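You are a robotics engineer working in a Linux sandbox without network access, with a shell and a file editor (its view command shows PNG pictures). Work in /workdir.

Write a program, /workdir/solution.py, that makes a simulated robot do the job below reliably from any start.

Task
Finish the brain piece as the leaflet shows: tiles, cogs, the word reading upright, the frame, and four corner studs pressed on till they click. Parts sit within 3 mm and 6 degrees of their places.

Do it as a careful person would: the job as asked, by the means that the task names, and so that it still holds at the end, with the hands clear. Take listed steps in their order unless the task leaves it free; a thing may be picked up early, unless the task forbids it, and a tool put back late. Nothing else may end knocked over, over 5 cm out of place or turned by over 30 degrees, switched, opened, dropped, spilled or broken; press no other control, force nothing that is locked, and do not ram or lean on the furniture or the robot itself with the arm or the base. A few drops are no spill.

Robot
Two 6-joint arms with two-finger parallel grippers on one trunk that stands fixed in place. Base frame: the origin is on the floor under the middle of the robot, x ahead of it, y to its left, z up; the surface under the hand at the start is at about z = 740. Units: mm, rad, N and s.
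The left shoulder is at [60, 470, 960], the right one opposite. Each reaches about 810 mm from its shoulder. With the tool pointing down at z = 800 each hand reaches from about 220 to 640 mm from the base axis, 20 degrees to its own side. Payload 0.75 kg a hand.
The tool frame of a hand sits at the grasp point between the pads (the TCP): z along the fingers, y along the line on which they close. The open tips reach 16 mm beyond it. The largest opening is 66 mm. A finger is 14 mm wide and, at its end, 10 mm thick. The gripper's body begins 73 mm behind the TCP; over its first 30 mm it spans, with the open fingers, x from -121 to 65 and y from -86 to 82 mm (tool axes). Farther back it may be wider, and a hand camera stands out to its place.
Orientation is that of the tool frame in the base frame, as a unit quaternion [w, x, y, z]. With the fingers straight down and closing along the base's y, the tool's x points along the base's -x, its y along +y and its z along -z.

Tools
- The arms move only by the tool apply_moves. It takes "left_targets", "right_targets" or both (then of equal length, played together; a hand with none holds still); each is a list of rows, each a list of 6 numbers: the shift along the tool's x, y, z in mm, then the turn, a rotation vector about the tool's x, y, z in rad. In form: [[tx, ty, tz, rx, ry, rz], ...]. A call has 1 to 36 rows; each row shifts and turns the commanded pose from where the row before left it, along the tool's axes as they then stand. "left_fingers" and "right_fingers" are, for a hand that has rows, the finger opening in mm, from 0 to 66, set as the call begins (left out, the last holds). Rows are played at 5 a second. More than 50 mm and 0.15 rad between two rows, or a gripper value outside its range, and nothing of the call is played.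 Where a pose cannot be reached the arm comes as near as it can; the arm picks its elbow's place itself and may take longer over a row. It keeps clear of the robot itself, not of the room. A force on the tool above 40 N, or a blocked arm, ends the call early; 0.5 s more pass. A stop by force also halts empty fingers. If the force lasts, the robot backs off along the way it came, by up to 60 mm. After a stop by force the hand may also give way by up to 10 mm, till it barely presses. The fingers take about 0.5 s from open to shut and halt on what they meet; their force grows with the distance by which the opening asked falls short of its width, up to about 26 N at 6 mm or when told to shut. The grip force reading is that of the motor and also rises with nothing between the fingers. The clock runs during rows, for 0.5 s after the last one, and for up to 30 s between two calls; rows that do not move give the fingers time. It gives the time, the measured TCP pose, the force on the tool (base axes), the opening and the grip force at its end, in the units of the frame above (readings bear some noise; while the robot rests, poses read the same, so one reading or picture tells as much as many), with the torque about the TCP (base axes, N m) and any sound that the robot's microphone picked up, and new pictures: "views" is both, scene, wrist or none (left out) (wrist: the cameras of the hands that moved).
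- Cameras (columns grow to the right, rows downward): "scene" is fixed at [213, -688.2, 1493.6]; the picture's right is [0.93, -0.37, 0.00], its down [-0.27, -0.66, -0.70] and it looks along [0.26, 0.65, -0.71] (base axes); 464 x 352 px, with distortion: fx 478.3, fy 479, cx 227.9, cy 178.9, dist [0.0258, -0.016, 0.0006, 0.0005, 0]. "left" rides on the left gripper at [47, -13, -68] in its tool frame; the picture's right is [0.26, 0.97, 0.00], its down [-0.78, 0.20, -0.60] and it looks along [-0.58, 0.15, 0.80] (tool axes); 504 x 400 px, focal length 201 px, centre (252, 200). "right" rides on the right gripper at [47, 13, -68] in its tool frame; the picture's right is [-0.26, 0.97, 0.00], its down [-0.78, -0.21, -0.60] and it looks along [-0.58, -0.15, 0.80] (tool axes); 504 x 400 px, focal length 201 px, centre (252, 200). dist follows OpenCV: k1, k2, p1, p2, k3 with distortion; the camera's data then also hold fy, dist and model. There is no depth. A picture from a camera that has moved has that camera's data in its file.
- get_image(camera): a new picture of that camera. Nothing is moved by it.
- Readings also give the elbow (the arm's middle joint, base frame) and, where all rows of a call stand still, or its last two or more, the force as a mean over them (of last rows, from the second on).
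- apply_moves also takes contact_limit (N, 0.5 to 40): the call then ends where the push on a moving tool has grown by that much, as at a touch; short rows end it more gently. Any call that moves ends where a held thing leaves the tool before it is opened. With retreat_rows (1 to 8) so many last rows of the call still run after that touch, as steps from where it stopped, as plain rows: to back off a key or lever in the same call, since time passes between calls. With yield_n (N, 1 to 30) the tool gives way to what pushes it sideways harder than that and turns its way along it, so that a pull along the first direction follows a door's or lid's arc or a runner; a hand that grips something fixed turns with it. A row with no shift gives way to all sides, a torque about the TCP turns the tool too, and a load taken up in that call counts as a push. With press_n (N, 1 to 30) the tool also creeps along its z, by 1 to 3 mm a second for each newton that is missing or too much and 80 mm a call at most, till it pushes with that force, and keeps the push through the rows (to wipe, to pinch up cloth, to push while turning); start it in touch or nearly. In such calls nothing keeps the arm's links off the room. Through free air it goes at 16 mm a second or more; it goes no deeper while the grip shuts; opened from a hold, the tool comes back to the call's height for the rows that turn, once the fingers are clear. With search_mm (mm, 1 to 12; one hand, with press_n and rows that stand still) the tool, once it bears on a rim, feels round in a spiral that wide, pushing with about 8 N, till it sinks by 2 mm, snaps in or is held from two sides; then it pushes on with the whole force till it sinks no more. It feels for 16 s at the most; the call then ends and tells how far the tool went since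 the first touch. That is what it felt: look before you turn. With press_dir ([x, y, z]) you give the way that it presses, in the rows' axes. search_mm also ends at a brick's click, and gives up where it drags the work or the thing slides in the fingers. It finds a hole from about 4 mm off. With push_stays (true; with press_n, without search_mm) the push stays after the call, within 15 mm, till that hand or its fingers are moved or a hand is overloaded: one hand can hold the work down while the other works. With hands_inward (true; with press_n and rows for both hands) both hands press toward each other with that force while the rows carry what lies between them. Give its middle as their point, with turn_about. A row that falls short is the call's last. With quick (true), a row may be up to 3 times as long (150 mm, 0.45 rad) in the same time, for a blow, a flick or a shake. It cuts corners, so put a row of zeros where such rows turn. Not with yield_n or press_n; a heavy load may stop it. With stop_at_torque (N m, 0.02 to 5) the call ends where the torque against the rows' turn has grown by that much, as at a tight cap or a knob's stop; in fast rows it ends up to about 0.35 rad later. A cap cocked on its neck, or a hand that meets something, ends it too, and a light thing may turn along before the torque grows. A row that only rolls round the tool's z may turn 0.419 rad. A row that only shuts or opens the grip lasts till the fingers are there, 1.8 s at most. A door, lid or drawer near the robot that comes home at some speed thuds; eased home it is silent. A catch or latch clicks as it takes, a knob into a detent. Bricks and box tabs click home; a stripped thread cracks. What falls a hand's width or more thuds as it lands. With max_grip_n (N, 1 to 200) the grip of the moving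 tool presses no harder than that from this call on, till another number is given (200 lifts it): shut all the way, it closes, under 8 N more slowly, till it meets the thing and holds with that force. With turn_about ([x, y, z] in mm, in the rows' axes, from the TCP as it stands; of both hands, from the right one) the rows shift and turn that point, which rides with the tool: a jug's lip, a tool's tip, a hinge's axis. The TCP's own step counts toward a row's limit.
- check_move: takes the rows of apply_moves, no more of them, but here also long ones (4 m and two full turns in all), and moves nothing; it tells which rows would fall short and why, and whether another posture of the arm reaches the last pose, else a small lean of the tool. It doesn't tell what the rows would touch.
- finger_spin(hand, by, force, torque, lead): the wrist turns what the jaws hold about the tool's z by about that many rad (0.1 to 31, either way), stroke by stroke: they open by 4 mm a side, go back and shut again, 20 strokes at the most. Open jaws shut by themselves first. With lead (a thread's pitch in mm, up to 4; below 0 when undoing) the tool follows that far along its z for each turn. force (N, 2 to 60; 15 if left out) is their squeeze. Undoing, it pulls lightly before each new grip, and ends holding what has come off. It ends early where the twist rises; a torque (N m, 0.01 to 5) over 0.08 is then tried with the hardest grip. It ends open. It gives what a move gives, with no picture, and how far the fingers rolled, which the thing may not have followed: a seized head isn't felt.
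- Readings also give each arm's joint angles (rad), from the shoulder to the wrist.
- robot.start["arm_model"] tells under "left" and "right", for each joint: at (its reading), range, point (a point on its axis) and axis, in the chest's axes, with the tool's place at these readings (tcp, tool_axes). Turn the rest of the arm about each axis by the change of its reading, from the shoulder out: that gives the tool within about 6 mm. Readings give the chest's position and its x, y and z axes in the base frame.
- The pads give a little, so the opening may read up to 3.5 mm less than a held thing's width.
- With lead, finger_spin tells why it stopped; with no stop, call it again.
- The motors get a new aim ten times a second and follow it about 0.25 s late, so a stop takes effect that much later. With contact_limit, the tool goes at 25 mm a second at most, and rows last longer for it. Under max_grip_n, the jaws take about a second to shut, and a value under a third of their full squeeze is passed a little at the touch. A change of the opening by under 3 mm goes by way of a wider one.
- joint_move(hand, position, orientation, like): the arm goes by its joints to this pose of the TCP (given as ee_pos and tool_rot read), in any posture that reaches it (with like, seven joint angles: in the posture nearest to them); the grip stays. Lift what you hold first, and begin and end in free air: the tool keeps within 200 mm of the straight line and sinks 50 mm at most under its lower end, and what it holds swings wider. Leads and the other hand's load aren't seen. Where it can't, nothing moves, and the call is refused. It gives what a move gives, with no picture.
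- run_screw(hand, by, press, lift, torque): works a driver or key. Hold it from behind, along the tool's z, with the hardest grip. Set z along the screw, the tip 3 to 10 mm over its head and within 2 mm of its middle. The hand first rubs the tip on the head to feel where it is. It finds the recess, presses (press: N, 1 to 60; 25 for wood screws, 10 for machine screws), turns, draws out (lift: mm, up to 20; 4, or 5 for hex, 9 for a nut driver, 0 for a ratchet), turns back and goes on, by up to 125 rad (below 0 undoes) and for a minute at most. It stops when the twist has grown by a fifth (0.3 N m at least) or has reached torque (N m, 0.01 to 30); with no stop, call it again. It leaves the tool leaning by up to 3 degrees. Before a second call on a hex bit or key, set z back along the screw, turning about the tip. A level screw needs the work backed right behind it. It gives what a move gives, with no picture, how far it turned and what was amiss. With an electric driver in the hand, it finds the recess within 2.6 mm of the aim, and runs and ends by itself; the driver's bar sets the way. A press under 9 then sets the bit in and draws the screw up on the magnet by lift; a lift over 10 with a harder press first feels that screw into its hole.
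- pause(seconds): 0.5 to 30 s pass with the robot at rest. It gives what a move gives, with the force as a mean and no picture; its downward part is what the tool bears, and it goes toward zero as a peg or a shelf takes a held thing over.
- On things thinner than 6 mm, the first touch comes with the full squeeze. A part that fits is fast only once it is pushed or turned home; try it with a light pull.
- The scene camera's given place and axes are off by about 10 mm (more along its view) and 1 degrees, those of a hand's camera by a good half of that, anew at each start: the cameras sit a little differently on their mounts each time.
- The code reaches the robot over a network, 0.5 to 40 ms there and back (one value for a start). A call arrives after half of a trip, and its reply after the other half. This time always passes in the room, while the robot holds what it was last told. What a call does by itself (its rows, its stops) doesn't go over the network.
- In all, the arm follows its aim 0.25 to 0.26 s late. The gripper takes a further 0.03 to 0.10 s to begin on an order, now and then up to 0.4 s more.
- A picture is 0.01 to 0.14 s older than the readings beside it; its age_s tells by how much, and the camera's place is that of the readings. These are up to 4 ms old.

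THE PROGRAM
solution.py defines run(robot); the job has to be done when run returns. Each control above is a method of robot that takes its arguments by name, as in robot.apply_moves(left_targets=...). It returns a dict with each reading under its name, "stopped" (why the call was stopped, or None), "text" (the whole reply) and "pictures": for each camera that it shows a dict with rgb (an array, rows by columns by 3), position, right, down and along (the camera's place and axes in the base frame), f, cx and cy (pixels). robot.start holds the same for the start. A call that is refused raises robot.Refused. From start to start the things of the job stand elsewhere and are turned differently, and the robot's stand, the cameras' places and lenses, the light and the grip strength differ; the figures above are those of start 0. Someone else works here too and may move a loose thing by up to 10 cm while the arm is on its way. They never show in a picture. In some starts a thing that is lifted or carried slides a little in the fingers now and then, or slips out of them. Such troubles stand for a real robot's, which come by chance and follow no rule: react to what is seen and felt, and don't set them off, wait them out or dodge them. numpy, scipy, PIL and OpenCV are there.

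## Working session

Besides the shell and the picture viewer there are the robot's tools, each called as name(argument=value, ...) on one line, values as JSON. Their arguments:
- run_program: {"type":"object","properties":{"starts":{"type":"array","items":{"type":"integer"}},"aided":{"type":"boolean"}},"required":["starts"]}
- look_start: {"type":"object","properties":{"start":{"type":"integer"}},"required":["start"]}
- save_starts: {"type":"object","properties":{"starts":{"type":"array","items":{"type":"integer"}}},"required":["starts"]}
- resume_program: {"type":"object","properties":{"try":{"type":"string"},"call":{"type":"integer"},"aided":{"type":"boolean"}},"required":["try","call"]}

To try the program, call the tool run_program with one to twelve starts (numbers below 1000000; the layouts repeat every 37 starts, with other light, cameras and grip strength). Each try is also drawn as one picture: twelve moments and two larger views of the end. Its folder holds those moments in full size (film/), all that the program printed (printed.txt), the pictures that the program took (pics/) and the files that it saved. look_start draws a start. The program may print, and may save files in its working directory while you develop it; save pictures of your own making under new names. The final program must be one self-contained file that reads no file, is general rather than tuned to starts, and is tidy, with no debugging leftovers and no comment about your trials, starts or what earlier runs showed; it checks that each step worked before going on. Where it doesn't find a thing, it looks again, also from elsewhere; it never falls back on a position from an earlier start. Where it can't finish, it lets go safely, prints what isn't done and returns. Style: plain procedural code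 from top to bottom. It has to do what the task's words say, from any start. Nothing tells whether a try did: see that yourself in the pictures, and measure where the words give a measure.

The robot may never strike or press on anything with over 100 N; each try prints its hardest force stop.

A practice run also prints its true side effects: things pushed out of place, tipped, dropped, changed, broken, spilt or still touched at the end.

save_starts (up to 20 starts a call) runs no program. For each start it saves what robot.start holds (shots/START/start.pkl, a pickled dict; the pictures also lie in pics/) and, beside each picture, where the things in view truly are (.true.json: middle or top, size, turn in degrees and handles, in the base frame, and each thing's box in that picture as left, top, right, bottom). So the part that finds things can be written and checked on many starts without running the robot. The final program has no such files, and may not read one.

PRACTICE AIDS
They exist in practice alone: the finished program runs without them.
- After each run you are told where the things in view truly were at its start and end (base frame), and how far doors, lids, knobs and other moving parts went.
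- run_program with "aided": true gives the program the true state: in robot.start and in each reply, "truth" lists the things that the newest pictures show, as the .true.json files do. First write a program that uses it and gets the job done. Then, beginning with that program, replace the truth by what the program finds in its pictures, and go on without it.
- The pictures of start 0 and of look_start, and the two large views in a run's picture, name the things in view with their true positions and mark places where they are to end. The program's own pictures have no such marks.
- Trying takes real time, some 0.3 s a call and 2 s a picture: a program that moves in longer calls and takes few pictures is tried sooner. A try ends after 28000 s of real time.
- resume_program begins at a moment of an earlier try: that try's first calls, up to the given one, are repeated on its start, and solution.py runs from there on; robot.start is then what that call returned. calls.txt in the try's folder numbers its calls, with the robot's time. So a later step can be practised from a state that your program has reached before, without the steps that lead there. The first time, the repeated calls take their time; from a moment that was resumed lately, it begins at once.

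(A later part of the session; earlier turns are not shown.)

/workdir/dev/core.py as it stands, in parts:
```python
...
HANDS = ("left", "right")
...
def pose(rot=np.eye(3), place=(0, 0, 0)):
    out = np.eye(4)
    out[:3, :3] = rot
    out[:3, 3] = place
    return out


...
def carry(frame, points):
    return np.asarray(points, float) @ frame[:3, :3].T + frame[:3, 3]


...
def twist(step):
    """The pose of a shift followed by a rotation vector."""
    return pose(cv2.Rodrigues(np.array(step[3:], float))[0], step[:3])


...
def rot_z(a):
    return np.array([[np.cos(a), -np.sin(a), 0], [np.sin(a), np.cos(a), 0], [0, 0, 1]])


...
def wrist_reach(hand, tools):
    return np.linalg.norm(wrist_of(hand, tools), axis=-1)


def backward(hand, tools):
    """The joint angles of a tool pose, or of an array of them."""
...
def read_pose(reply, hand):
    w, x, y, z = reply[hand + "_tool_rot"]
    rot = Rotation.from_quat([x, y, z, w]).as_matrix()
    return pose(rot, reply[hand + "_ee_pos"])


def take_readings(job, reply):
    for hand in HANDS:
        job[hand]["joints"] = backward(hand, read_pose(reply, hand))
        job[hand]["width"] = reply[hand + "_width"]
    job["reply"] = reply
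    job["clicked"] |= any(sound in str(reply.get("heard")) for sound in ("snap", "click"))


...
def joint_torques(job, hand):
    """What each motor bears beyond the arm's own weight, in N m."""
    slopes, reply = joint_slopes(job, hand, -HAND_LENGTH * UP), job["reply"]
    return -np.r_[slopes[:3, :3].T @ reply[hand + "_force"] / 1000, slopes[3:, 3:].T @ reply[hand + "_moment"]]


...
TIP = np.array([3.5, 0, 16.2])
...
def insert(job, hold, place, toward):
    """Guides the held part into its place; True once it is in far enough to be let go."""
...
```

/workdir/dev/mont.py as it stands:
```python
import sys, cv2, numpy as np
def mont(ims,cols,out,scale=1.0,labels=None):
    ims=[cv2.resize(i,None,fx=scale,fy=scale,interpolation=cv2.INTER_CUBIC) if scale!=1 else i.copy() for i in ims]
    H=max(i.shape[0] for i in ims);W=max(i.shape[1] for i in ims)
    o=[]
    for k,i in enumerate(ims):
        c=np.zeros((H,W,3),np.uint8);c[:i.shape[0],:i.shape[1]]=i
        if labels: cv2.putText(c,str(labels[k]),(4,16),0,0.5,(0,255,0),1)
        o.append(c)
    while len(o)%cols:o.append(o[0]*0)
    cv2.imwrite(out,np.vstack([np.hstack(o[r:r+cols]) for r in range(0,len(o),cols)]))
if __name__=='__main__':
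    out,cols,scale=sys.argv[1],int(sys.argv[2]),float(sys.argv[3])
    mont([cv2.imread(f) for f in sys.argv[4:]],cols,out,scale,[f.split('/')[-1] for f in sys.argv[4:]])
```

```bash
cd /workdir; grep -h 'HEARD\|STOPPED' runs/015_start*/notes.txt | cut -c1-60 | awk '{print $2,$3}' | sort | uniq -c; grep 'HEARD' runs/015_start*/notes.txt | grep -v snap; awk -F'|' '$1>=555 && $1<=606' runs/015_start2/notes.txt | grep -v '^ ' | cut -c1-170
```

```text
      3 HEARD pop
     16 HEARD snap
      3 STOPPED stopped
runs/015_start12/notes.txt:496|750|988 HEARD pop
runs/015_start2/notes.txt:450|791|1020 HEARD pop
runs/015_start2/notes.txt:600|997|1290 HEARD pop
555|946|1205     lower 1.8 push 0.0 [1.32 0.22] 0.16 [ 0.43  2.49 -1.02 -0.01 -0.45 -0.  ] tilt 0.4
556|946|1206     lower -1.2 push 0.2 [1.98 0.11] 0.17 [ 0.61  2.6  -1.45 -0.03 -0.48  0.02] tilt 0.5
558|948|1209   closed w 17.7 of 19.0 [ 0.75  1.55 -1.3 ] 22.0
559|950|1211   held 0.75 n 23 w 17.7 [ 0.03 -0.11  0.15] [-0.45 -0.3  -0.88]
559|950|1211   travel right 0 [535.62 -36.91 825.55]
560|956|1218   held 0.72 n 23 w 17.7 [-0.04 -0.12  0.01] [ 0.2  -0.13 -0.35]
560|956|1218   panel 0.92 n 62 [0.61 0.33 0.02] [0.04 0.11 0.08] [449.9   52.61]
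560|956|1218     lower 27.6 push 0.3 [ 3.16 -0.08] -0.00 [-0.01  2.69  1.49  0.08 -0.48  0.02] tilt 0.2
561|957|1219     lower 22.1 push 0.3 [2.54 0.3 ] -0.14 [-0.84  2.71  0.12  0.1  -0.45  0.05] tilt 0.2
562|958|1220     lower 18.0 push 0.9 [2.13 0.39] 0.10 [-0.1   3.14 -1.06 -0.03 -0.48  0.03] tilt 0.3
563|959|1221     lower 18.0 push 0.3 [-1.43  0.36] 0.15 [ 0.79  2.82  1.29  0.05 -0.49  0.01] tilt 0.7
564|960|1222     lower 15.0 push -0.3 [-1.13  0.69] 0.16 [ 0.28  2.44  0.56  0.04 -0.49 -0.03] tilt 0.6
565|960|1223     lower 12.4 push -0.6 [-2.09  0.1 ] 0.15 [ 0.09  2.26  1.41  0.08 -0.43  0.01] tilt 0.8
566|961|1224     lower 6.0 push -0.2 [-0.2   0.54] 0.08 [ 0.18  2.47 -1.66 -0.01  0.45  0.02] tilt 0.1
567|962|1225     lower 5.7 push -0.1 [-0.85  0.47] 0.14 [ 0.27  2.49  1.6  -0.01 -0.45  0.  ] tilt 0.4
568|963|1226     lower 4.2 push -0.5 [-0.34  0.36] 0.06 [-0.02  2.24 -0.11  0.01 -0.22  0.02] tilt 0.2
569|963|1227     lower 2.1 push 0.1 [0.04 0.06] 0.08 [ 0.53  2.61 -0.81  0.03 -0.49  0.05] tilt 0.1
570|964|1229     lower 0.1 push 0.4 [-0.18  0.11] 0.08 [-0.07  2.83  0.4   0.05 -0.43  0.02] tilt 0.1
571|965|1232   slid? 0.52 -> 0.61
571|965|1232   held 0.52 n 23 w 17.7 [ 0.09 -0.02  0.12] [ 0.23  0.03 -0.03]
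571|965|1232   left 2.6 tilt 0.1 [-0.01  0.01  2.56]
571|965|1232     lower 1.6 push 0.4 [0.02 0.01] -0.00 [-0.02  2.81  0.46 -0.01 -0.36  0.01] tilt 0.1
572|966|1234     lower 0.1 push 0.6 [-0.58 -0.03] -0.10 [-0.04  2.97 -1.59 -0.06  0.4  -0.02] tilt 0.1
573|967|1237   held 0.51 n 23 w 17.7 [ 0.09 -0.02  0.15] [ 0.03  0.07 -0.07]
573|967|1237   left 1.1 tilt 0.0 [ 0.24 -0.6   1.11]
574|968|1241   pressed 6 [538.05 -35.25 774.15] push 6.9 [ 0.01  6.99  1.97 -0.02  0.5  -0.01] [ 0.    6.44  2.13 -0.02  0.4   0.  ]
575|970|1245   pressed 10 [538.09 -35.35 773.96] push 11.8 [ 0.47 10.15  7.35 -0.07 -0.52  0.01] [ 0.    9.01  3.55 -0.03  0.67  0.  ]
576|971|1248   pressed 14 [537.81 -35.46 774.04] push 11.5 [ 0.51  9.97  3.24 -0.13  0.65 -0.02] [ 0.   11.58  4.97 -0.06  0.93  0.  ]
577|973|1251   pressed 18 [537.67 -35.83 773.94] push 19.0 [ 0.04 14.78  7.87 -0.08  0.16 -0.04] [ 0.   14.14  6.37 -0.07  1.18  0.  ]
578|974|1254   pressed 23 [537.24 -36.04 774.13] push 22.4 [ 0.22 16.96  6.26 -0.12  0.91 -0.14] [ 0.   17.35  8.14 -0.09  1.5   0.  ]
579|975|1258 STOPPED stopped in row 4 (right hand): the force on the tool passed its limit at 41 N (the readings are from after the stop); the commanded pose is now the m
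579|975|1258   pressed 28 [537.09 -35.66 774.22] push -0.4 [ 0.21  2.31  3.62 -0.04 -0.57 -0.03] [ 0.   20.56  9.9  -0.11  1.82  0.  ]
581|978|1263   travel right 0 [536.72 -35.99 825.29]
582|980|1266   held 0.67 n 23 w 17.6 [ 0.04 -0.06  0.12] [ 0.04  0.04 -0.49]
582|980|1266   panel 0.90 n 80 [-0.55 -0.46 -0.07] [-0.01  0.17 -0.13] [449.53  52.61]
582|980|1266   travel right 0 [536.33 -36.06 824.84]
583|983|1269   held 0.68 n 23 w 17.6 [ 0.03 -0.14  0.11] [ 0.15  0.02 -0.32]
583|983|1269   panel 0.95 n 69 [-0.25 -0.13 -0.  ] [0.13 0.21 0.02] [449.42  52.73]
583|983|1269     lower 39.7 push -0.2 [-2.08 -2.08] 0.00 [ 0.08  2.47  1.36  0.02 -0.5   0.02] tilt 0.7
584|984|1271     lower 38.2 push -0.2 [-2.51 -1.62] -0.17 [-0.21  2.46  1.46  0.1  -0.46  0.02] tilt 0.9
585|985|1271     lower 33.9 push -0.4 [-1.2   0.29] -0.21 [-0.36  2.26 -0.2   0.08  0.4   0.04] tilt 0.5
586|985|1272     lower 30.9 push 0.0 [0.27 0.45] 0.18 [-0.95  2.51  0.63 -0.1   0.01 -0.03] tilt 0.0
587|986|1273     lower 26.9 push 0.4 [0.95 0.26] -0.33 [ 0.14  2.76  0.04  0.14 -0.46  0.05] tilt 0.4
588|987|1274     lower 21.9 push 0.2 [0.57 0.37] 0.15 [ 0.26  2.7  -0.27 -0.13 -0.51 -0.05] tilt 0.4
589|988|1275     lower 19.6 push 0.6 [-0.41  0.23] 0.26 [ 0.45  2.96  0.83 -0.08 -0.47 -0.03] tilt 0.1
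590|988|1275     lower 14.5 push -0.9 [ 0.18 -0.56] -0.09 [ 0.14  2.03 -1.97  0.15  0.23  0.04] tilt 0.5
591|989|1276     lower 13.9 push 0.3 [-1.03 -0.17] -0.37 [-0.45  2.75  2.33  0.1  -0.5   0.06] tilt 0.1
592|990|1277     lower 11.2 push 0.1 [-0.47  0.3 ] -0.11 [-0.47  2.63  0.14 -0.07 -0.38 -0.01] tilt 0.2
593|991|1278     lower 6.2 push -1.6 [0.38 0.2 ] 0.28 [ 0.27  1.54 -2.08 -0.08  0.17 -0.01] tilt 0.7
594|992|1279     lower 4.4 push 0.1 [0.66 0.65] 0.17 [-0.33  2.67 -0.04  0.04 -0.12  0.02] tilt 0.8
595|992|1279     lower 4.3 push 0.2 [0.19 0.73] 0.16 [-0.04  2.72  1.18  0.07 -0.49 -0.02] tilt 0.7
596|993|1281     lower 1.5 push 0.1 [-0.35  0.34] 0.12 [-0.31  2.63  1.66 -0.08 -0.51 -0.03] tilt 0.5
597|994|1282     lower -0.9 push -0.2 [-0.62  0.38] 0.05 [-0.28  2.46  0.37  0.1  -0.35  0.07] tilt 0.5
598|995|1285   slid? 0.35 -> 0.51
598|995|1285   held 0.51 n 12 w 17.6 [ 0.05 -8.03  0.53] [-2.67 -0.35  3.19]
598|995|1285   left -0.4 tilt 7.4 [ 0.45 -4.38 -0.64]
598|995|1285     lower -1.4 push 0.1 [-4.39  0.43] 0.14 [-0.57  2.69  1.99  0.1  -0.54  0.05] tilt 7.4
599|996|1288 HEARD snap
599|996|1288   held 0.56 n 13 w 17.6 [-0.   -0.03 -0.08] [ 0.16 -0.03 -0.04]
599|996|1288   left -0.8 tilt 7.5 [ 0.6  -4.48 -1.05]
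600|997|1290 HEARD pop
602|1001|1294   travel right 0 [497.92 -11.05 865.66]
604|1005|1298   panel 0.78 n 192 [ 0.11 -0.51  0.42] [0.07 0.06 0.07] [449.52  52.2 ]
604|1005|1298   check 0.53 n 58 True lift 1.9 [ 0.45 -1.17  1.59 -9.91 -1.69 -0.15] [0.47 0.48 0.35 0.53]
604|1005|1298   travel right 0 [ 310. -400.  980.]
606|1010|1301 END [array([[ -2.42, -41.62, -12.22,  -0.5 ,  -5.04,  -3.74],
```

```bash
cd /workdir; awk -F'|' '$1>=250 && $1<=280' runs/015_start1/notes.txt | cut -c1-170;  awk -F'|' '$1>=170 && $1<=178' runs/015_start2/notes.txt | cut -c1-170
```

```text
250|397|487   panel 0.90 n 700 [ 4.27  0.89 -0.24] [-0.02 -0.01  0.22] [455.14 -41.51]
250|397|487   check 0.95 n 216 True lift 1.0 [-0.16 -0.46  0.88 -0.78 -0.08 -0.03] [0.95 0.95 0.67 0.7 ]
250|397|487 STEP 5 teal bar
250|397|488   travel right 0 [ 310. -400.  980.]
252|402|491   travel left 0 [548.08 213.13 921.29]
254|408|497   inspect teal bar True 0.83 [511.03 188.88 754.89] tilt 0 yaw 45 False
254|408|497   plan left final True gap 5 rough False lean 10 10 reach 533 575 [483.74  46.87 779.3 ]
254|408|497   travel left 0 [489.91 167.95 819.19]
255|414|501   hover 0.83 n 193 [-0.42  0.48 -1.19] [ 0.92 -0.87  0.01]
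256|415|502   hover 0.78 n 189 [-0.22  0.13  0.34] [-0.17 -0.18 -0.15]
256|415|502     lower 21.2 push -0.5 [-1.38 -0.8 ] -0.11 [-0.35  2.33 -1.94  0.07 -0.38 -0.03] tilt 0.1
257|416|503     lower 17.8 push -0.1 [-2.58  0.22] -0.05 [-0.48  2.52  0.63  0.06 -0.42  0.01] tilt 0.2
258|417|504     lower 14.2 push -0.2 [-1.78  1.51] -0.03 [-0.52  2.43  0.76  0.04 -0.42 -0.03] tilt 0.1
259|418|504     lower 10.0 push 0.4 [-0.92  1.5 ] 0.03 [ 0.24  2.76  1.21  0.05 -0.41  0.08] tilt 0.3
260|418|505     lower 5.5 push 1.0 [0.19 0.9 ] -0.10 [ 0.71  3.06 -0.07  0.1  -0.39  0.04] tilt 0.6
261|419|505     lower 4.5 push -0.7 [-0.25  0.6 ] -0.10 [ 0.19  2.28 -0.16  0.09 -0.42  0.05] tilt 0.6
262|420|506     lower 1.9 push -0.4 [-0.21  0.16] -0.10 [ 0.14  2.37 -0.26  0.04 -0.41 -0.01] tilt 0.6
263|421|506     lower -0.4 push -1.4 [-0.77  0.82] -0.11 [ 0.26  1.87 -0.69 -0.08  0.2  -0.03] tilt 0.4
265|423|508   closed w 22.9 of 24.0 [-0.17  0.33 -0.35] 29.8
266|424|510   held 0.73 n 173 w 22.9 [-0.18  0.46 -0.06] [ 0.08  0.32 -0.6 ]
266|424|510   travel left 0 [484.11  47.24 829.31]
267|431|515 STOPPED stopped in row 26 (left hand): the force on the tool passed its limit at 40 N (the readings are from after the stop); the commanded pose is now the me
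268|431|516   held 0.74 n 165 w 22.7 [-0.12  0.33 -0.01] [-0.14 -0.16 -0.49]
268|431|516   panel 0.98 n 50 [ 0.12 -0.09  0.14] [-0.05 -0.02  0.08] [455.36 -41.67]
268|431|517   travel left 0 [484.56  46.92 828.68]
269|432|519 STOPPED stopped in row 3 (left hand): the force on the tool passed its limit at 40 N (the readings are from after the stop); the commanded pose is now the mea
269|432|519   held 0.74 n 165 w 22.7 [-0.11  0.11 -0.04] [-0.04 -0.   -0.19]
269|432|519   panel 0.87 n 81 [-0.23  0.67 -0.79] [-0.09  0.11  0.25] [455.55 -40.96]
269|432|519   travel left 0 [484.47  47.69 828.44]
270|437|523   held 0.66 n 165 w 22.7 [-0.25 -0.22 -0.02] [0.04 0.08 0.14]
270|437|524   panel 0.95 n 172 [-0.24 -0.81  0.12] [ 0.11  0.11 -0.3 ] [455.01 -41.44]
270|437|524     lower 40.8 push -0.7 [-4.47 -0.14] -0.82 [-0.08  2.19  1.53  0.1  -0.43  0.01] tilt 1.4
271|438|525     lower 37.8 push -1.3 [-2.46 -0.44] -0.44 [-0.04  1.73  0.35 -0.05  0.4   0.03] tilt 0.8
272|439|525     lower 31.3 push -0.8 [ 0.98 -0.32] -0.17 [-0.24  1.96 -1.47  0.09  0.43  0.06] tilt 0.5
273|440|526     lower 30.8 push -0.0 [-0.54  0.21] 0.09 [-0.26  2.39  1.66 -0.08 -0.4   0.01] tilt 0.2
274|440|527     lower 26.2 push -0.5 [-0.    0.11] 0.07 [-0.06  2.08 -0.49 -0.1  -0.08 -0.03] tilt 0.3
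275|441|528     lower 23.5 push 0.5 [-0.8   0.23] 0.19 [-0.41  2.65  1.47 -0.08 -0.45  0.02] tilt 0.2
276|442|528     lower 19.2 push -1.3 [-0.27  0.27] 0.17 [ 0.02  1.6  -1.1   0.03  0.44 -0.02] tilt 0.5
277|443|529     lower 18.1 push 0.7 [-0.55  0.07] 0.30 [ 0.08  2.77  1.81  0.1  -0.42  0.02] tilt 0.3
278|443|530     lower 11.0 push -0.8 [0.87 0.76] 0.04 [-0.25  1.92 -1.93 -0.14  0.4  -0.05] tilt 0.9
279|444|531     lower 11.1 push -0.5 [-0.24  0.5 ] -0.06 [ 0.06  2.06  0.99  0.05 -0.18  0.  ] tilt 0.7
280|445|532     lower 6.7 push -1.0 [ 0.71 -0.51] -0.21 [ 0.02  1.71 -1.76  0.07  0.26 -0.02] tilt 0.9
170|284|326   panel 0.90 n 676 [ 0.23  0.22 -0.14] [-0.05 -0.   -0.01] [450.02  55.21]
170|284|326   check 0.82 n 112 True lift 0.6 [ 0.36  0.08  0.57 -0.62 -0.49 -0.  ] [0.82 0.39 0.82 0.82 0.39 0.82 0.82 0.41 0.82 0.82 0.42 0.82]
170|284|326 STEP 4 word
170|284|327   travel left 0 [341.09 261.08 849.5 ]
172|290|336   inspect word True 0.61 [293.06 247.55 750.56] tilt 90 yaw 93 False
172|290|341   travel left 0 [340.05 264.91 852.56]
174|302|353   inspect word True 0.58 [293.12 247.43 750.57] tilt 90 yaw 93 False
174|302|358   travel left 0 [342.99 252.03 852.57]
176|314|369   inspect word True 0.51 [300.13 247.98 746.37] tilt 90 yaw 93 False
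176|314|374   travel left 0 [345.96 227.76 848.37]
178|327|384   inspect word True 0.56 [298.83 248.36 748.39] tilt 101 yaw 93 False
178|327|389   travel left 0 [352.02 260.39 848.09]
```

```bash
cd /workdir; cat > dev/lg.py <<'EOF'
"""lg.py run from to : calls of a log"""
import sys,pickle,numpy as np
np.set_printoptions(suppress=True,linewidth=200,precision=2)
def load(run):
    out=[]
    with open(f'/workdir/runs/{run}/log.pkl','rb') as f:
        while True:
            try: out.append(pickle.load(f))
            except Exception: return out
if __name__=='__main__':
    L=load(sys.argv[1])
    for i in range(int(sys.argv[2]),int(sys.argv[3])+1):
        n,a,r=L[i-1]
        h='left' if 'left_targets' in a or a.get('hand')=='left' else 'right'
        rows=np.array(a.get(h+'_targets',[[0]*6]))
        print(i,n,h,len(rows),'sum',rows.sum(0)[:3],a.get(h+'_fingers'),'pos',np.array(r[h+'_ee_pos']),'F',np.array(r[h+'_force']),'M',np.array(r[h+'_moment']),'w',r[h+'_width'],r.get('heard') or '',(r['stopped'] or '')[:60])
        if len(sys.argv)>4: print(rows, np.array(r[h+'_joint angles']))
EOF
python3 dev/lg.py 015_start1 266 270 v | cut -c1-220 | head -90
```

```text
266 apply_moves left 6 sum [  7.84  -0.11 -46.19] None pos [488.2 166.4 796. ] F [ 15.  -10.6  -8.2] M [-0.26 -0.33  0.06] w 22.9  
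[[  5.16  -0.5  -28.71   0.02  -0.01  -0.  ]
 [  1.6    0.18 -10.5    0.    -0.     0.  ]
 [  0.81   0.15  -5.24   0.    -0.     0.  ]
 [  0.27   0.06  -1.75   0.    -0.     0.  ]
 [  0.     0.     0.     0.    -0.     0.  ]
 [ -0.     0.     0.     0.    -0.     0.  ]] [0.56 0.83 0.   1.16 0.16 1.21 1.23]
267 apply_moves left 36 sum [-44.37 -20.4  -57.55] None pos [484.9  83.4 836.1] F [-14.  14.  -2.] M [-0.11 -0.21 -0.03] w 22.7  stopped in row 26 (left hand): the force on the tool passed 
[[  1.8   -2.07 -17.44   0.    -0.     0.  ]
 [  1.38   0.24  -8.62  -0.    -0.    -0.  ]
 [  0.47   0.11  -2.87  -0.    -0.    -0.  ]
 [  3.37   1.5   18.74  -0.05   0.01   0.13]
 [  2.42  -3.05  -0.34  -0.02  -0.     0.12]
 [  2.04  -3.31  -0.4   -0.02  -0.     0.12]
 [  1.63  -3.52  -0.47  -0.02  -0.     0.12]
 [  1.19  -3.68  -0.55  -0.02  -0.     0.12]
 [  0.74  -3.78  -0.62  -0.02  -0.     0.12]
 [  0.28  -3.83  -0.7   -0.02  -0.     0.12]
 [ -0.18  -3.83  -0.77  -0.02  -0.     0.12]
 [ -0.64  -3.76  -0.85  -0.02  -0.     0.12]
 [ -1.09  -3.64  -0.92  -0.02  -0.     0.12]
 [ -1.53  -3.46  -1.    -0.02  -0.     0.12]
 [ -1.94  -3.23  -1.06  -0.02  -0.     0.12]
 [ -2.32  -2.95  -1.13  -0.02  -0.     0.12]
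 [ -2.67  -2.62  -1.18  -0.02  -0.     0.12]
 [ -2.97  -2.25  -1.23  -0.02  -0.     0.12]
 [ -4.99  -1.17  -1.3   -0.02  -0.01   0.12]
 [ -3.46  -1.42  -1.31  -0.02  -0.     0.12]
 [ -3.61  -0.96  -1.34  -0.02  -0.     0.12]
 [ -1.87   0.37 -17.29  -0.03  -0.02   0.12]
 [ -3.73  -0.01  -1.36  -0.02  -0.     0.12]
 [ -3.71   0.46  -1.36  -0.02  -0.     0.12]
 [ -3.62   0.94  -1.34  -0.02  -0.     0.12]
 [ -3.47   1.39  -1.32  -0.02  -0.     0.12]
 [ -3.28   1.83  -1.29  -0.02  -0.     0.12]
 [ -3.03   2.23  -1.25  -0.02  -0.     0.12]
 [ -2.73   2.6   -1.2   -0.02  -0.     0.12]
 [ -3.21   2.96  -1.15  -0.02  -0.     0.12]
 [ -2.01   3.21  -1.08  -0.02   0.     0.12]
 [ -1.6    3.45  -1.01  -0.02   0.     0.12]
 [ -1.17   3.63  -0.94  -0.02   0.     0.12]
 [ -0.72   3.76  -0.87  -0.02   0.     0.12]
 [ -0.16   2.3   -0.46  -0.01   0.     0.07]
 [  0.01   1.15  -0.23  -0.01   0.     0.04]] [ 0.79  1.04  0.    0.63 -0.15  1.55 -1.08]Traceback (most recent call last):
  File "/workdir/dev/lg.py", line 16, in <module>
    print(i,n,h,len(rows),'sum',rows.sum(0)[:3],a.get(h+'_fingers'),'pos',np.array(r[h+'_ee_pos']),'F',np.array(r[h+'_force']),'M',np.array(r[h+'_moment']),'w',r[h+'_width'],r.get('heard') or '',(r['stopped'] or '')[:60])
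                                                                                   ~^^^^^^^^^^^^^
KeyError: 'right_ee_pos'
```

```bash
cd /workdir; ls runs/015_start1/pics | awk 'NR>=1' | head -80 | tr '\n' ' '; sed -n 265,272p runs/015_start1/calls.txt | cut -c1-200
```

```text
000_left.json 000_left.png 000_right.json 000_right.png 000_scene.json 000_scene.png 006_left.json 006_left.png 007_left.json 007_left.png 009_left.json 009_left.png 010_left.json 010_left.png 012_left.json 012_left.png 013_left.json 013_left.png 014_left.json 014_left.png 017_right.json 017_right.png 019_right.json 019_right.png 020_right.json 020_right.png 022_right.json 022_right.png 023_right.json 023_right.png 025_right.json 025_right.png 026_right.json 026_right.png 029_right.json 029_right.png 031_right.json 031_right.png 032_right.json 032_right.png 034_right.json 034_right.png 044_right.json 044_right.png 045_right.json 045_right.png 047_right.json 047_right.png 048_right.json 048_right.png 062_right.json 062_right.png 066_right.json 066_right.png 069_right.json 069_right.png 074_right.json 074_right.png 078_right.json 078_right.png 080_right.json 080_right.png 084_right.json 084_right.png 087_right.json 087_right.png 089_right.json 089_right.png 101_right.json 101_right.png 104_right.json 104_right.png 107_right.json 107_right.png 109_right.json 109_right.png 115_right.json 115_right.png 117_right.json 117_right.png 265 422.7 s apply_moves
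266 424.5 s apply_moves
267 430.9 s apply_moves
268 431.0 s get_image
269 432.5 s apply_moves
270 437.0 s apply_moves
271 437.9 s apply_moves
272 438.7 s apply_moves
```

```bash
cd /workdir; grep SURVEY runs/015_start2/notes.txt | cut -c1-600; python3 dev/sn.py 015_start2 170 176 inspect 110 1.5 4; cat dev/d1.py | head -40; cat dev/show.py
```

```text
20|56|78 SURVEY True [449.47  53.92] -89.40977844127161 [('teal bar', '0.95', 484, 402), ('teal bar', '0.89', 300, 204), ('red bar', '0.87', 546, -176), ('red bar', '0.73', 666, -264), ('word', '0.76', 294, 244), ('large cog', '0.92', 530, 280), ('small cog', '0.78', 362, -198), ('stud', '0.86', 616, 346), ('stud', '0.83', 450, -174), ('stud', '0.82', 504, -114), ('stud', '0.81', 434, 288), ('red tile', '0.46', 296, -140), ('teal tile', '0.78', 444, 226)]
6
import sys,pickle,time; sys.path.insert(0,'dev'); from c2 import *
NAME={'red flower tile':'red tile','teal flower tile':'teal tile','small cog':'small cog','large cog':'large cog','word block':'word','teal frame bar':'teal bar','red frame bar':'red bar','corner stud':'stud'}
def report(job,found,S):
    used=set(); line=[]
    for t in T[S%37]:
        if t['name'] not in NAME: continue
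        c=tpose(t,job,S)[:2,3]; cand=[(np.linalg.norm(f['pose'][:2,3]-c),i) for i,f in enumerate(found) if f['kind']['name']==NAME[t['name']]]
        d,i=min(cand) if cand else (999,0)
        if d<14: used.add(i); line.append('%s %.2f/%.0f'%(NAME[t['name']][:6],found[i]['score'],d))
        else: line.append('MISSED %s %s'%(t['name'],c.round()))
    print(S,' '.join(line)); print('   false:',[(f['kind']['name'],round(f['score'],2),f['pose'][:2,3].tolist()) for i,f in enumerate(found) if i not in used])
if __name__=='__main__':
  ims=[]
  for run,job,SV,out in load():
    job['kinds']=part_kinds(); job.update(placed=[],mistaken=[],maps={}); t=time.time()
    for h in HANDS: balance_colours(job,h,SV[h])
    V=SV['left']+SV['right']; ok=find_furniture(job,V); t1=time.time(); remember(job,V,2.1); t2=time.time(); detect(job)
    print(ok,job['board'][0][:2,3],job['leaflet'][0][:2,3],np.round([t1-t,t2-t1,time.time()-t2],1))
    report(job,job['loose'],int(run.split('start')[1]))
import sys; sys.path.insert(0,'/workdir/dev')
from core import *
from mont import mont
np.set_printoptions(suppress=True,linewidth=200,precision=2)
def overlay(job,view,items,centre=None,half=50,scale=3,others=(),cam=None):
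    """items: (pose, model); crop round centre (world point)"""
    s=sight_of(job,view,others); cam=s[1]
    im=cv2.cvtColor(view['raw'],cv2.COLOR_RGB2BGR)
    if centre is None: o=np.array([0,0]); crop=im
    else:
        c=project(view,carry(inverse(cam),centre)); o=np.round(c).astype(int)-half
        crop=cv2.warpAffine(im,np.float32([[1,0,-o[0]],[0,1,-o[1]]]),(2*half,2*half))
    crop=cv2.resize(crop,None,fx=scale,fy=scale,interpolation=cv2.INTER_CUBIC)
    for k,(f,m) in enumerate(items):
        e=visible_edges(view,m,inverse(cam)@f,s[2],s[3])
        for p in e['pixel']:
            q=(p-o+0.5)*scale-0.5
            cv2.circle(crop,(int(round(q[0])),int(round(q[1]))),1 if scale>1.5 else 0,[(0,255,0),(255,0,255),(255,255,0)][k%3],-1)
    return crop
```

View /workdir/dev/a.png

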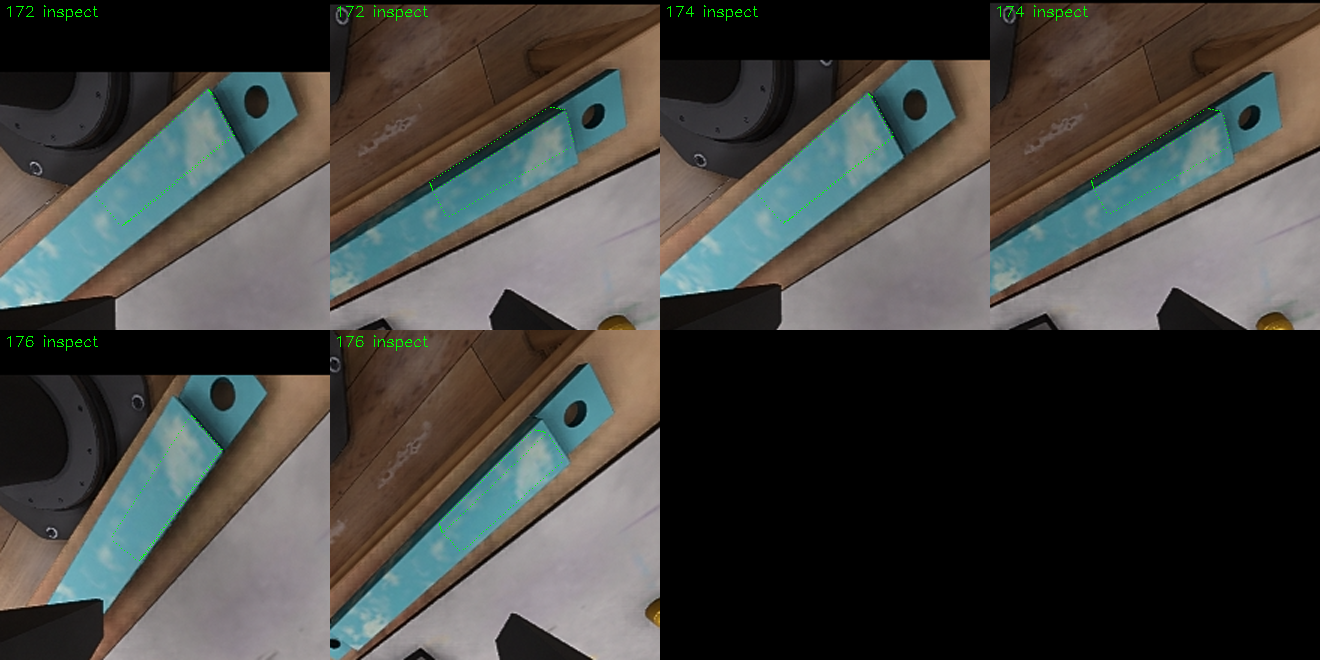

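```bash
cd /workdir; cat dev/c2.py | head -50; ls runs; du -sh runs; df -h . | tail -1
```

```text
import sys,pickle; sys.path.insert(0,'dev'); from c1 import *
T=pickle.load(open('dev/truth0.pkl','rb'))
def tpose(t,job,S):
    p=[x for x in T[S%37] if x['name']=='mounted brain panel'][0]
    P=level(p['centre'][0],p['centre'][1],756,p['yaw']*DEG)
    return job['panel']@inverse(P)@level(t['centre'][0],t['centre'][1],t['foot_top_z'][0],t['yaw']*DEG)
def rect(job,v,frame,hx,hy,z,s):
    x,y=np.meshgrid(np.arange(-hx*s,hx*s+1)/s,-np.arange(-hy*s,hy*s+1)/s)
    p=project(v,carry(inverse(view_camera(job,v))@frame,np.dstack([x,y,0*x+z])))
    return cv2.remap(cv2.cvtColor(v['raw'],cv2.COLOR_RGB2BGR),p.astype(np.float32),None,cv2.INTER_CUBIC)
if __name__=='__main__':
  ims=[];lab=[]
  for run,job,SV,out in load():
    for i,(t,v,e) in enumerate(out):
        if 'cog' in t['name'] and i%4==1:
            f=tpose(t,job,int(run.split('start')[1])); im=rect(job,v,f,32,32,9,8); g=im.mean(2)
            b=cv2.GaussianBlur(g,(0,0),10)-cv2.GaussianBlur(g,(0,0),40); b[:180]=b[-180:]=0; b[:,:180]=b[:,-180:]=0
            r,c=np.unravel_index(b.argmin(),b.shape); f=f@shift((c-256)/8,-(r-256)/8,0); print(run,t['name'],(c-256)/8,(r-256)/8)
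            im=rect(job,v,f,27,27,9,7)
            for R in ((3.5,20.5,23.5) if 'large' in t['name'] else (3.5,12.5,15.5)): cv2.circle(im,(189,189),int(R*7),(0,255,0),1)
            ims.append(im); lab.append(run)
  mont(ims,4,'dev/a.png',1,lab)
003_start28
004_start0
005_start22
005_start5
005_start9
006_start12
006_start28
006_start3
006_start9
007_start12
008_start12
009_start12
010_start5
011_start12
011_start5
012_start12
012_start5
013_start12
013_start5
014_start12
015_start1
015_start12
015_start2
015_start5
2.7G	runs
/dev/vda        252G  4.4G   77G   6% /
```

```bash
cd /workdir; cat > dev/st1.py <<'EOF'
import sys,glob; sys.path.insert(0,'dev'); from core import *; from lg import load
np.set_printoptions(suppress=True,linewidth=200,precision=2)
X=[];Y=[];Q=[];N=[]
for run in sys.argv[1:]:
    L=load(run); job={h:{} for h in HANDS}; job['clicked']=False; aim={}; prev={}
    for n,a,r in L:
        if n=='get_image': continue
        take_readings(job,r)
        if n=='joint_move':
            w,x,y,z=a['orientation']; aim[a['hand']]=pose(Rotation.from_quat([x,y,z,w]).as_matrix(),a['position']); prev.pop(a['hand'],None); continue
        for h in HANDS:
            if h+'_targets' in a and h in aim:
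                for row in a[h+'_targets']: aim[h]=aim[h]@twist(row)
                if r['stopped']: aim[h]=read_pose(r,h); prev.pop(h,None); continue
                e=backward(h,aim[h])-job[h]['joints']; t=joint_torques(job,h)
                if h in prev: X.append(e-prev[h][0]); Y.append(t-prev[h][1]); N.append(len(a[h+'_targets']))
                Q.append(np.r_[e,t,wrist_reach(h,aim[h]),np.linalg.norm(r[h+'_force'])])
                prev[h]=(e,t)
X,Y,Q,N=map(np.array,(X,Y,Q,N))
for j in range(6):
    s=N<=4
    x,y=X[s,j],Y[s,j]; big=abs(x)>np.percentile(abs(x),90)
    print(j,'K ols %.0f inv %.0f big %.0f'%(x@y/(x@x),y@y/(x@y),x[big]@y[big]/(x[big]@x[big])),'abs',np.polyfit(Q[:,j],Q[:,6+j],1),'resid',np.std(Q[:,6+j]-np.polyval(np.polyfit(Q[:,j],Q[:,6+j],1),Q[:,j])))
for lo in range(340,610,20):
    s=(Q[:,12]>=lo)&(Q[:,12]<lo+20)
    if s.sum(): print(lo,s.sum(),np.percentile(Q[s,13],[50,90,100]))
EOF
python3 dev/st1.py 015_start12 015_start5 015_start1 015_start2
```

```text
0 K ols 63 inv 1782 big 77 abs [74.7   0.01] resid 0.341049014627345
1 K ols 170 inv 213 big 178 abs [146.52   3.25] resid 1.057564614034972
2 K ols 221 inv 827 big 200 abs [85.17  0.62] resid 1.3527077099579718
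3 K ols -3 inv -298 big -4 abs [-0.42 -0.  ] resid 0.08069404856575405
4 K ols -2 inv -3263 big -1 abs [22.26 -0.1 ] resid 0.3090141330744267
5 K ols 4 inv 55 big 4 abs [3.59 0.  ] resid 0.04566495894686296
340 82 [ 9.   13.87 17.09]
360 67 [ 8.08 14.51 15.81]
380 44 [ 7.85 13.88 15.68]
400 62 [ 7.07 12.47 17.39]
420 45 [ 9.66 16.49 18.34]
440 129 [ 8.13 15.72 19.39]
460 156 [ 7.68 14.82 21.46]
480 353 [ 8.66 15.85 21.72]
500 221 [10.07 19.63 25.12]
520 238 [10.11 21.03 26.32]
540 266 [11.34 24.05 31.87]
560 614 [14.09 27.37 39.1 ]
580 358 [13.55 31.8  39.06]
```

```bash
cd /workdir; cat > dev/st2.py <<'EOF'
import sys,glob; sys.path.insert(0,'dev'); from core import *; from lg import load
np.set_printoptions(suppress=True,linewidth=200,precision=2)
for run in sys.argv[1:]:
    L=load(run); job={h:{} for h in HANDS}; job['clicked']=False
    for i,(n,a,r) in enumerate(L):
        if 'snap' in str(r.get('heard')):
            h='left' if 'left_targets' in a else 'right'
            print(run,i+1,h)
            p0=None
            for k in range(i-1,i+3):
                n2,a2,r2=L[k]; take_readings(job,r2); p=carry(read_pose(r2,h),TIP)
                if p0 is None: p0=p
                print('   ',k+1,len(a2.get(h+'_targets',[])),rot_z(-job[h]['joints'][0])@(p-p0),joint_torques(job,h),'F',rot_z(-job[h]['joints'][0])@np.array(r2[h+'_force']),r2[h+'_width'],r2.get('heard') or '')
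EOF
python3 dev/st2.py 015_start12 015_start2
```

```text
015_start12 495 left
    494 2 [0. 0. 0.] [-0.14  2.04 -1.14 -0.03 -0.05 -0.02] F [-11.45   0.3    3.6 ] 17.5 
    495 4 [ 0.06  0.24 -1.51] [-0.28  7.65  5.8   0.11 -0.26  0.02] F [ 9.51  0.6  17.  ] 17.5 snap
    496 1 [ 1.63 -0.15  0.79] [-0.32 -3.22 -3.42 -0.09  0.32 -0.05] F [-9.08  0.69 -7.5 ] 17.5 pop
    497 2 [ 3.87 -0.58  2.77] [-0.54 -2.97 -2.02 -0.07  0.1  -0.05] F [-2.49  1.16 -6.5 ] 23.4 
015_start12 528 left
    527 2 [0. 0. 0.] [-0.11  2.35  0.75  0.09 -0.33 -0.03] F [-4.24  0.2   3.9 ] 17.7 
    528 4 [ 0.2   0.01 -1.2 ] [-0.02  6.32  2.04 -0.09  0.24 -0.  ] F [-11.06   0.04  10.5 ] 17.7 snap
    529 1 [ 0.19  0.04 -1.1 ] [ 0.24 -1.03 -1.62  0.09  0.35 -0.  ] F [-10.67  -0.42  -2.4 ] 17.7 
    530 2 [ 0.17 -0.28 -1.  ] [ 0.46 -0.92 -0.05 -0.08 -0.28 -0.02] F [ 3.98 -0.82 -1.4 ] 23.5 
015_start12 564 right
    563 2 [0. 0. 0.] [-0.37  3.18  0.14  0.1  -0.23  0.05] F [-7.68  0.82  6.4 ] 18.0 
    564 4 [ 0.07 -0.28 -1.41] [ 0.18  3.98  1.45 -0.07  0.23  0.01] F [-3.15 -0.39  8.5 ] 18.0 snap
    565 1 [ 0.01 -0.2  -1.21] [-0.44 -0.81 -1.36  0.    0.49  0.03] F [-4.71  0.96 -2.1 ] 18.0 
    566 2 [-0.88 -0.57 -1.31] [-0.28 -0.44 -1.19 -0.11  0.45 -0.08] F [-4.84  0.62 -1.3 ] 23.8 
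015_start12 619 right
    618 2 [0. 0. 0.] [ 0.03  2.07 -1.38  0.08  0.46 -0.05] F [-23.32  -0.05   2.3 ] 17.3 
    619 4 [ 0.22 -0.45 -1.6 ] [ 0.17  8.55  6.13  0.12 -0.46  0.08] F [17.38 -0.3  16.  ] 17.3 snap
    620 1 [ 0.09 -0.36 -1.31] [-0.31 -3.08 -2.64 -0.13  0.21 -0.02] F [-10.37   0.55  -6.  ] 17.3 
    621 2 [ 2.11 -1.48  0.78] [-0.03 -2.54 -2.22 -0.06  0.3  -0.01] F [-8.96  0.06 -5.  ] 24.3 
015_start2 449 left
    448 2 [0. 0. 0.] [-0.13  2.35 -0.41  0.06 -0.24  0.06] F [-8.15  0.3   4.6 ] 18.0 
    449 4 [ 0.64 -0.19 -2.3 ] [ 0.05  5.15  2.47  0.11  0.13 -0.06] F [-1.06 -0.12 11.3 ] 18.0 snap
    450 1 [ 0.57 -0.11 -2.  ] [ 0.08 -0.35 -2.02  0.02  0.43 -0.01] F [-9.12 -0.17 -1.4 ] 18.0 pop
    451 2 [ 0.6   0.81 -1.5 ] [-0.18 -0.79 -2.34 -0.12  0.5  -0.06] F [-9.57  0.4  -2.4 ] 23.9 
015_start2 482 left
    481 2 [0. 0. 0.] [ 0.19  2.73 -1.07  0.08 -0.03  0.02] F [-23.1   -0.33   3.5 ] 17.9 
    482 4 [ 0.3  -0.28 -1.8 ] [ 0.34  6.42  1.78 -0.13  0.42 -0.01] F [-13.73  -0.59  10.6 ] 17.8 snap
    483 1 [ 0.3  -0.28 -1.4 ] [ 0.16 -0.47  1.39 -0.08 -0.21  0.  ] F [15.28 -0.29  0.  ] 17.8 
    484 2 [ 0.32  0.58 -1.3 ] [ 0.07 -0.21  1.22 -0.05 -0.32  0.  ] F [12.51 -0.13  0.3 ] 23.7 
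015_start2 518 right
    517 2 [0. 0. 0.] [ 0.36  2.72  0.57  0.12 -0.37  0.04] F [-5.28 -0.69  4.9 ] 18.0 
    518 4 [-0.1  -0.36 -2.29] [ 0.36  4.87 -0.04 -0.14  0.58 -0.04] F [-16.18  -0.69   8.4 ] 18.0 snap
    519 1 [-0.06 -0.19 -2.3 ] [ 0.85  0.85  1.35  0.07 -0.29  0.1 ] F [ 5.82 -1.63  2.  ] 18.0 
    520 2 [-0.17 -0.03 -2.4 ] [-0.06 -0.19  1.12  0.12 -0.19  0.03] F [7.77 0.12 0.1 ] 24.2 
015_start2 599 right
    598 2 [0. 0. 0.] [-0.57  2.69  2.    0.1  -0.54  0.05] F [7.38 0.98 4.9 ] 17.6 
    599 2 [ 0.27  0.16 -0.4 ] [-0.13  1.42  1.11  0.1  -0.52  0.06] F [4.59 0.23 2.6 ] 17.6 snap
    600 1 [0.56 0.04 0.3 ] [-0.2   0.46 -1.96  0.1   0.44  0.02] F [-24.97   0.34  -0.1 ] 17.6 pop
    601 2 [0.56 0.04 0.  ] [ 0.33 -0.26  0.99  0.03 -0.37  0.01] F [12.79 -0.57  0.  ] 24.4 
```

```bash
cd /workdir; grep -v '    lower\|    feel\|travel\|hover\|held' runs/015_start1/notes.txt | cut -c1-170 | awk -F'|' '$1>=622 || $1<=104'
```

```text
20|56|80 SURVEY True [450.04 -47.3 ] -89.87416786806169 [('teal bar', '0.92', 410, 386), ('teal bar', '0.92', 510, 188), ('red bar', '0.85', 402, -370), ('red bar', '0.77
20|56|80 STEP 0 red tile
22|75|93   inspect red tile True 0.65 [318.44 -90.58 749.84] tilt 17 yaw 156 False
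22|75|93   plan right final True gap 5 rough False lean 7 10 reach 453 560 [426.11 -81.49 776.8 ]
32|89|105   closed w 16.4 of 17.0 [ 0.6   1.14 -0.18] 30.2
34|97|114   panel 0.90 n 223 [0.07 0.37 0.33] [-0.21 -0.15 -0.09] [449.98 -47.11]
35|100|117   panel 0.93 n 209 [0.19 0.02 0.24] [-0.13 -0.1  -0.01] [450.05 -47.19]
36|104|120   panel 0.89 n 246 [0.23 0.08 0.04] [-0.16 -0.06  0.02] [450.11 -47.16]
48|113|132   slid? 0.52 -> 0.60
48|113|132   left 4.3 tilt 1.4 [1.19 0.03 4.06]
51|116|137   left 2.6 tilt 0.4 [1.07 0.46 2.51]
54|121|144   slid? 0.41 -> 0.49
54|121|144   left 3.3 tilt 0.9 [-1.77  2.17  3.12]
58|126|153   slid? 0.44 -> 0.51
58|126|153   left 3.6 tilt 0.9 [-3.73  3.54  3.47]
61|131|161   slid? 0.41 -> 0.48
61|131|161   left 3.6 tilt 0.2 [-2.07  1.26  3.56]
63|136|168   left 3.8 tilt 0.3 [-2.    1.21  3.74]
66|140|176   slid? 0.43 -> 0.46
66|140|176   left 4.0 tilt 0.3 [-0.25 -0.51  3.95]
69|146|184   panel 0.90 n 224 [-1.66 -0.08  0.  ] [-0.16 -0.1  -0.3 ] [448.49 -47.44]
70|150|189   panel 0.92 n 222 [0.28 0.08 0.19] [-0.15 -0.1  -0.01] [448.63 -47.46]
81|158|201   left 4.4 tilt 0.6 [-0.21  0.26  4.27]
84|161|205   left 3.9 tilt 0.4 [-0.45  0.58  3.79]
86|165|213   left 3.9 tilt 0.5 [-0.64  0.77  3.76]
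88|169|220   left 4.0 tilt 0.6 [-0.99  0.94  3.94]
93|175|230   left 3.7 tilt 0.3 [-4.06  2.12  3.63]
95|179|236   slid? 0.44 -> 0.51
95|179|236   left 3.8 tilt 1.2 [-2.32  1.34  3.57]
99|185|245   left 4.2 tilt 1.7 [-1.18 -0.    3.88]
104|195|256   panel 0.89 n 696 [ 1.25  2.4  -0.03] [-0.06  0.02  0.23] [449.58 -45.12]
104|195|256   check 0.82 n 105 True lift 1.5 [ 0.08  0.62  1.32 -0.96 -0.56  0.53] [0.82 0.82 0.82 0.82]
104|195|256 STEP 1 teal tile
left_ee_pos: [484.9, 83.4, 836.1]
left_tool_rot: [-0.045, 0.805, 0.587, 0.068]
left_force: [-14.0, 14.0, -2.0]
left_moment: [-0.11, -0.21, -0.03]
left_width: 22.7
left_grasp_force: 29.6
left_joint angles: [0.789, 1.037, 0.0, 0.628, -0.148, 1.546, -1.084]
left_elbow: [262.9, 263.4, 1064.0]
right_ee_pos: [313.0, -406.8, 991.9]
right_tool_rot: [0.012, -0.02, 0.999, -0.033]
right_force: [1.4, 0.8, -1.1]
right_moment: [0.03, -0.07, -0.05]
right_width: 66.1
right_grasp_force: 0.1
right_joint angles: [0.298, -0.298, 0.0, 2.117, -0.073, 1.321, 0.276]
right_elbow: [29.7, -481.0, 1264.2]
left joints allow a turn about the tool's z of: [1.92, -4.014]
chest position: [0.0, 0.2, 959.9]
chest axes: [[1.0, 0.0, 0.0], [0.0, 1.0, 0.0], [0.0, 0.0, 1.0]]
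stops so far: 1, the hardest at 40 N
stopped in row 26 (left hand): the force on the tool passed its limit at 40 N (the readings are from after the stop); the commanded pose is now the measured one
left_ee_pos: [484.3, 81.6, 840.8]
left_tool_rot: [-0.036, 0.834, 0.546, 0.071]
left_force: [-21.4, 22.3, -0.2]
left_moment: [-0.21, -0.34, -0.12]
left_width: 22.7
left_grasp_force: 30.1
left_joint angles: [0.794, 1.002, 0.0, 0.679, -0.155, 1.504, -1.175]
left_elbow: [259.1, 268.8, 1071.9]
right_ee_pos: [313.0, -406.8, 991.9]
right_tool_rot: [0.012, -0.02, 0.999, -0.033]
right_force: [0.4, 0.8, -0.7]
right_moment: [0.04, 0.0, -0.02]
right_width: 66.1
right_grasp_force: 0.0
right_joint angles: [0.298, -0.298, 0.0, 2.115, -0.073, 1.321, 0.276]
right_elbow: [29.7, -481.0, 1264.2]
left joints allow a turn about the tool's z of: [1.745, -4.189]
chest position: [0.0, 0.2, 959.9]
chest axes: [[1.0, 0.0, 0.0], [0.0, 1.0, 0.0], [0.0, 0.0, 1.0]]
stops so far: 2, the hardest at 40 N
stopped in row 3 (left hand): the force on the tool passed its limit at 40 N (the readings are from after the stop); the commanded pose is now the measured one
622|935|1172   panel 0.88 n 358 [-0.58 -0.14 -0.17] [ 0.15  0.09 -0.05] [458.9  -41.51]
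622|935|1172   check 0.76 n 57 True lift 0.6 [ 0.37  0.35  0.59 -1.27 -0.66 -0.01] [0.71 0.66 0.7  0.76]
622|935|1172 STEP 12 stud
626|945|1183   inspect stud True 0.63 [323.27 234.   748.49] tilt 61 yaw -147 True
626|945|1183   plan left final False gap 5 rough False lean 11 30 reach 364 521 [372.79 185.77 766.56]
636|961|1199   closed w 17.2 of 19.0 [ 0.46 -0.24  0.66] 29.7
648|983|1229   inspect stud True 0.76 [380.13 183.38 759.5 ] tilt 18 yaw 7 False
648|983|1230   plan left final False gap 5 rough False lean 8 10 reach 412 548 [305.13  18.58 758.3 ]
658|998|1244   closed w 17.3 of 19.0 [-0.29 -0.69 -0.5 ] 29.9
669|1017|1265   inspect stud True 0.72 [300.96  25.17 753.33] tilt 0 yaw 1 False
669|1017|1266   plan right final True gap 5 rough False lean 10 10 reach 517 563 [ 548.97 -127.64  793.52]
680|1035|1280   closed w 17.6 of 19.0 [-2.65  0.52 -1.49] 29.9
682|1042|1288   slid? 0.49 -> 0.73
682|1042|1288   panel 0.89 n 76 [ 0.01 -0.33  0.99] [ 0.08 -0.28 -0.11] [459.18 -42.  ]
683|1045|1292   panel 0.94 n 77 [0.34 0.4  0.58] [ 0.02 -0.13  0.03] [459.51 -41.79]
692|1052|1303   left 12.5 tilt 0.5 [ 0.82  1.52 12.52]
694|1056|1311   left 12.4 tilt 0.2 [ 0.01  1.72 12.41]
696|1060|1320   left 12.3 tilt 0.5 [-0.63  1.6  12.26]
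698|1064|1327   left 12.3 tilt 0.9 [-0.7   2.   12.27]
700|1069|1336   left 12.4 tilt 1.2 [-0.23  0.84 12.4 ]
704|1074|1348   left 12.4 tilt 1.5 [ 0.8   1.06 12.33]
707|1079|1356   panel 0.95 n 85 [-0.26  0.22  0.46] [ 0.12 -0.09  0.02] [459.36 -41.7 ]
718|1088|1372   left 12.0 tilt 0.4 [ 1.04  1.87 11.98]
721|1093|1384   left 11.9 tilt 0.5 [ 0.56  1.78 11.87]
723|1097|1393   left 12.0 tilt 0.9 [ 0.18  1.55 12.01]
725|1101|1402   left 12.3 tilt 1.1 [-0.34  0.9  12.29]
727|1105|1411   left 12.1 tilt 1.2 [-0.19  1.54 12.07]
729|1109|1419   left 12.3 tilt 1.4 [ 0.45  1.38 12.27]
732|1113|1424   panel 0.96 n 77 [-0.18  0.39  0.74] [ 0.01 -0.14 -0.05] [459.26 -41.42]
743|1122|1438   left 11.7 tilt 0.7 [ 1.38  2.54 11.67]
745|1126|1445   left 11.3 tilt 0.8 [ 0.8   2.19 11.3 ]
748|1131|1453   left 11.4 tilt 1.3 [-0.22  0.77 11.35]
750|1135|1461   left 11.6 tilt 1.4 [-0.65  0.53 11.61]
752|1139|1467   left 11.9 tilt 1.3 [-0.09  1.2  11.83]
754|1143|1474   left 11.9 tilt 1.5 [ 0.23  1.2  11.85]
770|1166|1495   inspect stud True 0.65 [303.88  30.5  748.14] tilt 179 yaw 2 False
770|1166|1499   plan left final False gap 5 rough False lean 39 30 reach 515 522 [302.   107.46 761.88]
782|1190|1517   closed w 16.5 of 19.0 [ 1.75 -1.79  2.82] 30.0
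794|1211|1537   inspect stud True 0.73 [302.23 122.08 750.34] tilt 90 yaw 0 False
794|1211|1538   plan left final False gap 5 rough False lean 30 40 reach 340 545 [302.   112.35 762.43]
804|1228|1548   closed w 17.5 of 19.0 [ 0.86 -0.37  0.35] 30.1
815|1251|1569   inspect stud True 0.91 [301.27 110.51 747.81] tilt 0 yaw -0 False
815|1251|1569   plan right final True gap 5 rough False lean 15 15 reach 577 545 [ 547.91 -128.47  793.98]
826|1270|1582   closed w 17.8 of 19.0 [-0.39 -0.71 -1.91] 30.0
828|1277|1588   panel 0.92 n 90 [-1.03 -0.24  0.97] [ 0.07 -0.29 -0.14] [458.55 -41.78]
840|1286|1600   left 1.4 tilt 1.1 [0.52 0.62 1.34]
841|1287|1602   left 1.3 tilt 1.1 [0.74 0.79 1.31]
842|1289|1605 HEARD snap
842|1289|1605   pressed 6 [ 548.82 -128.12  774.37] push 7.5 [-0.19  6.98  5.82 -0.11 -0.3  -0.07] [0.   6.07 1.96 0.09 0.3  0.  ]
847|1297|1614   panel 0.78 n 167 [-0.33  0.3   0.33] [ 0.16 -0.05  0.  ] [458.52 -41.58]
847|1297|1614   check 0.73 n 52 True lift -0.1 [ 0.36  0.69 -0.18 -0.53  1.3   0.01] [0.71 0.7  0.45 0.73]
849|1302|1618 END [array([[ -2.41, -37.23, -12.86,   0.12,  -1.79,   2.04],
       [  3.42,  -4.54,   3.31,  -3.59,   4.39,   2.02]]), array([[ -4.16, -38.99, -15.96,   0.05,  -2.86,  -3.37],
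       [  0.98,  -3.92,  -2.96,   2.08,   3.24,  -1.41]])] [np.float64(2.2871077257111563), np.float64(2.4813509846106663)]
```

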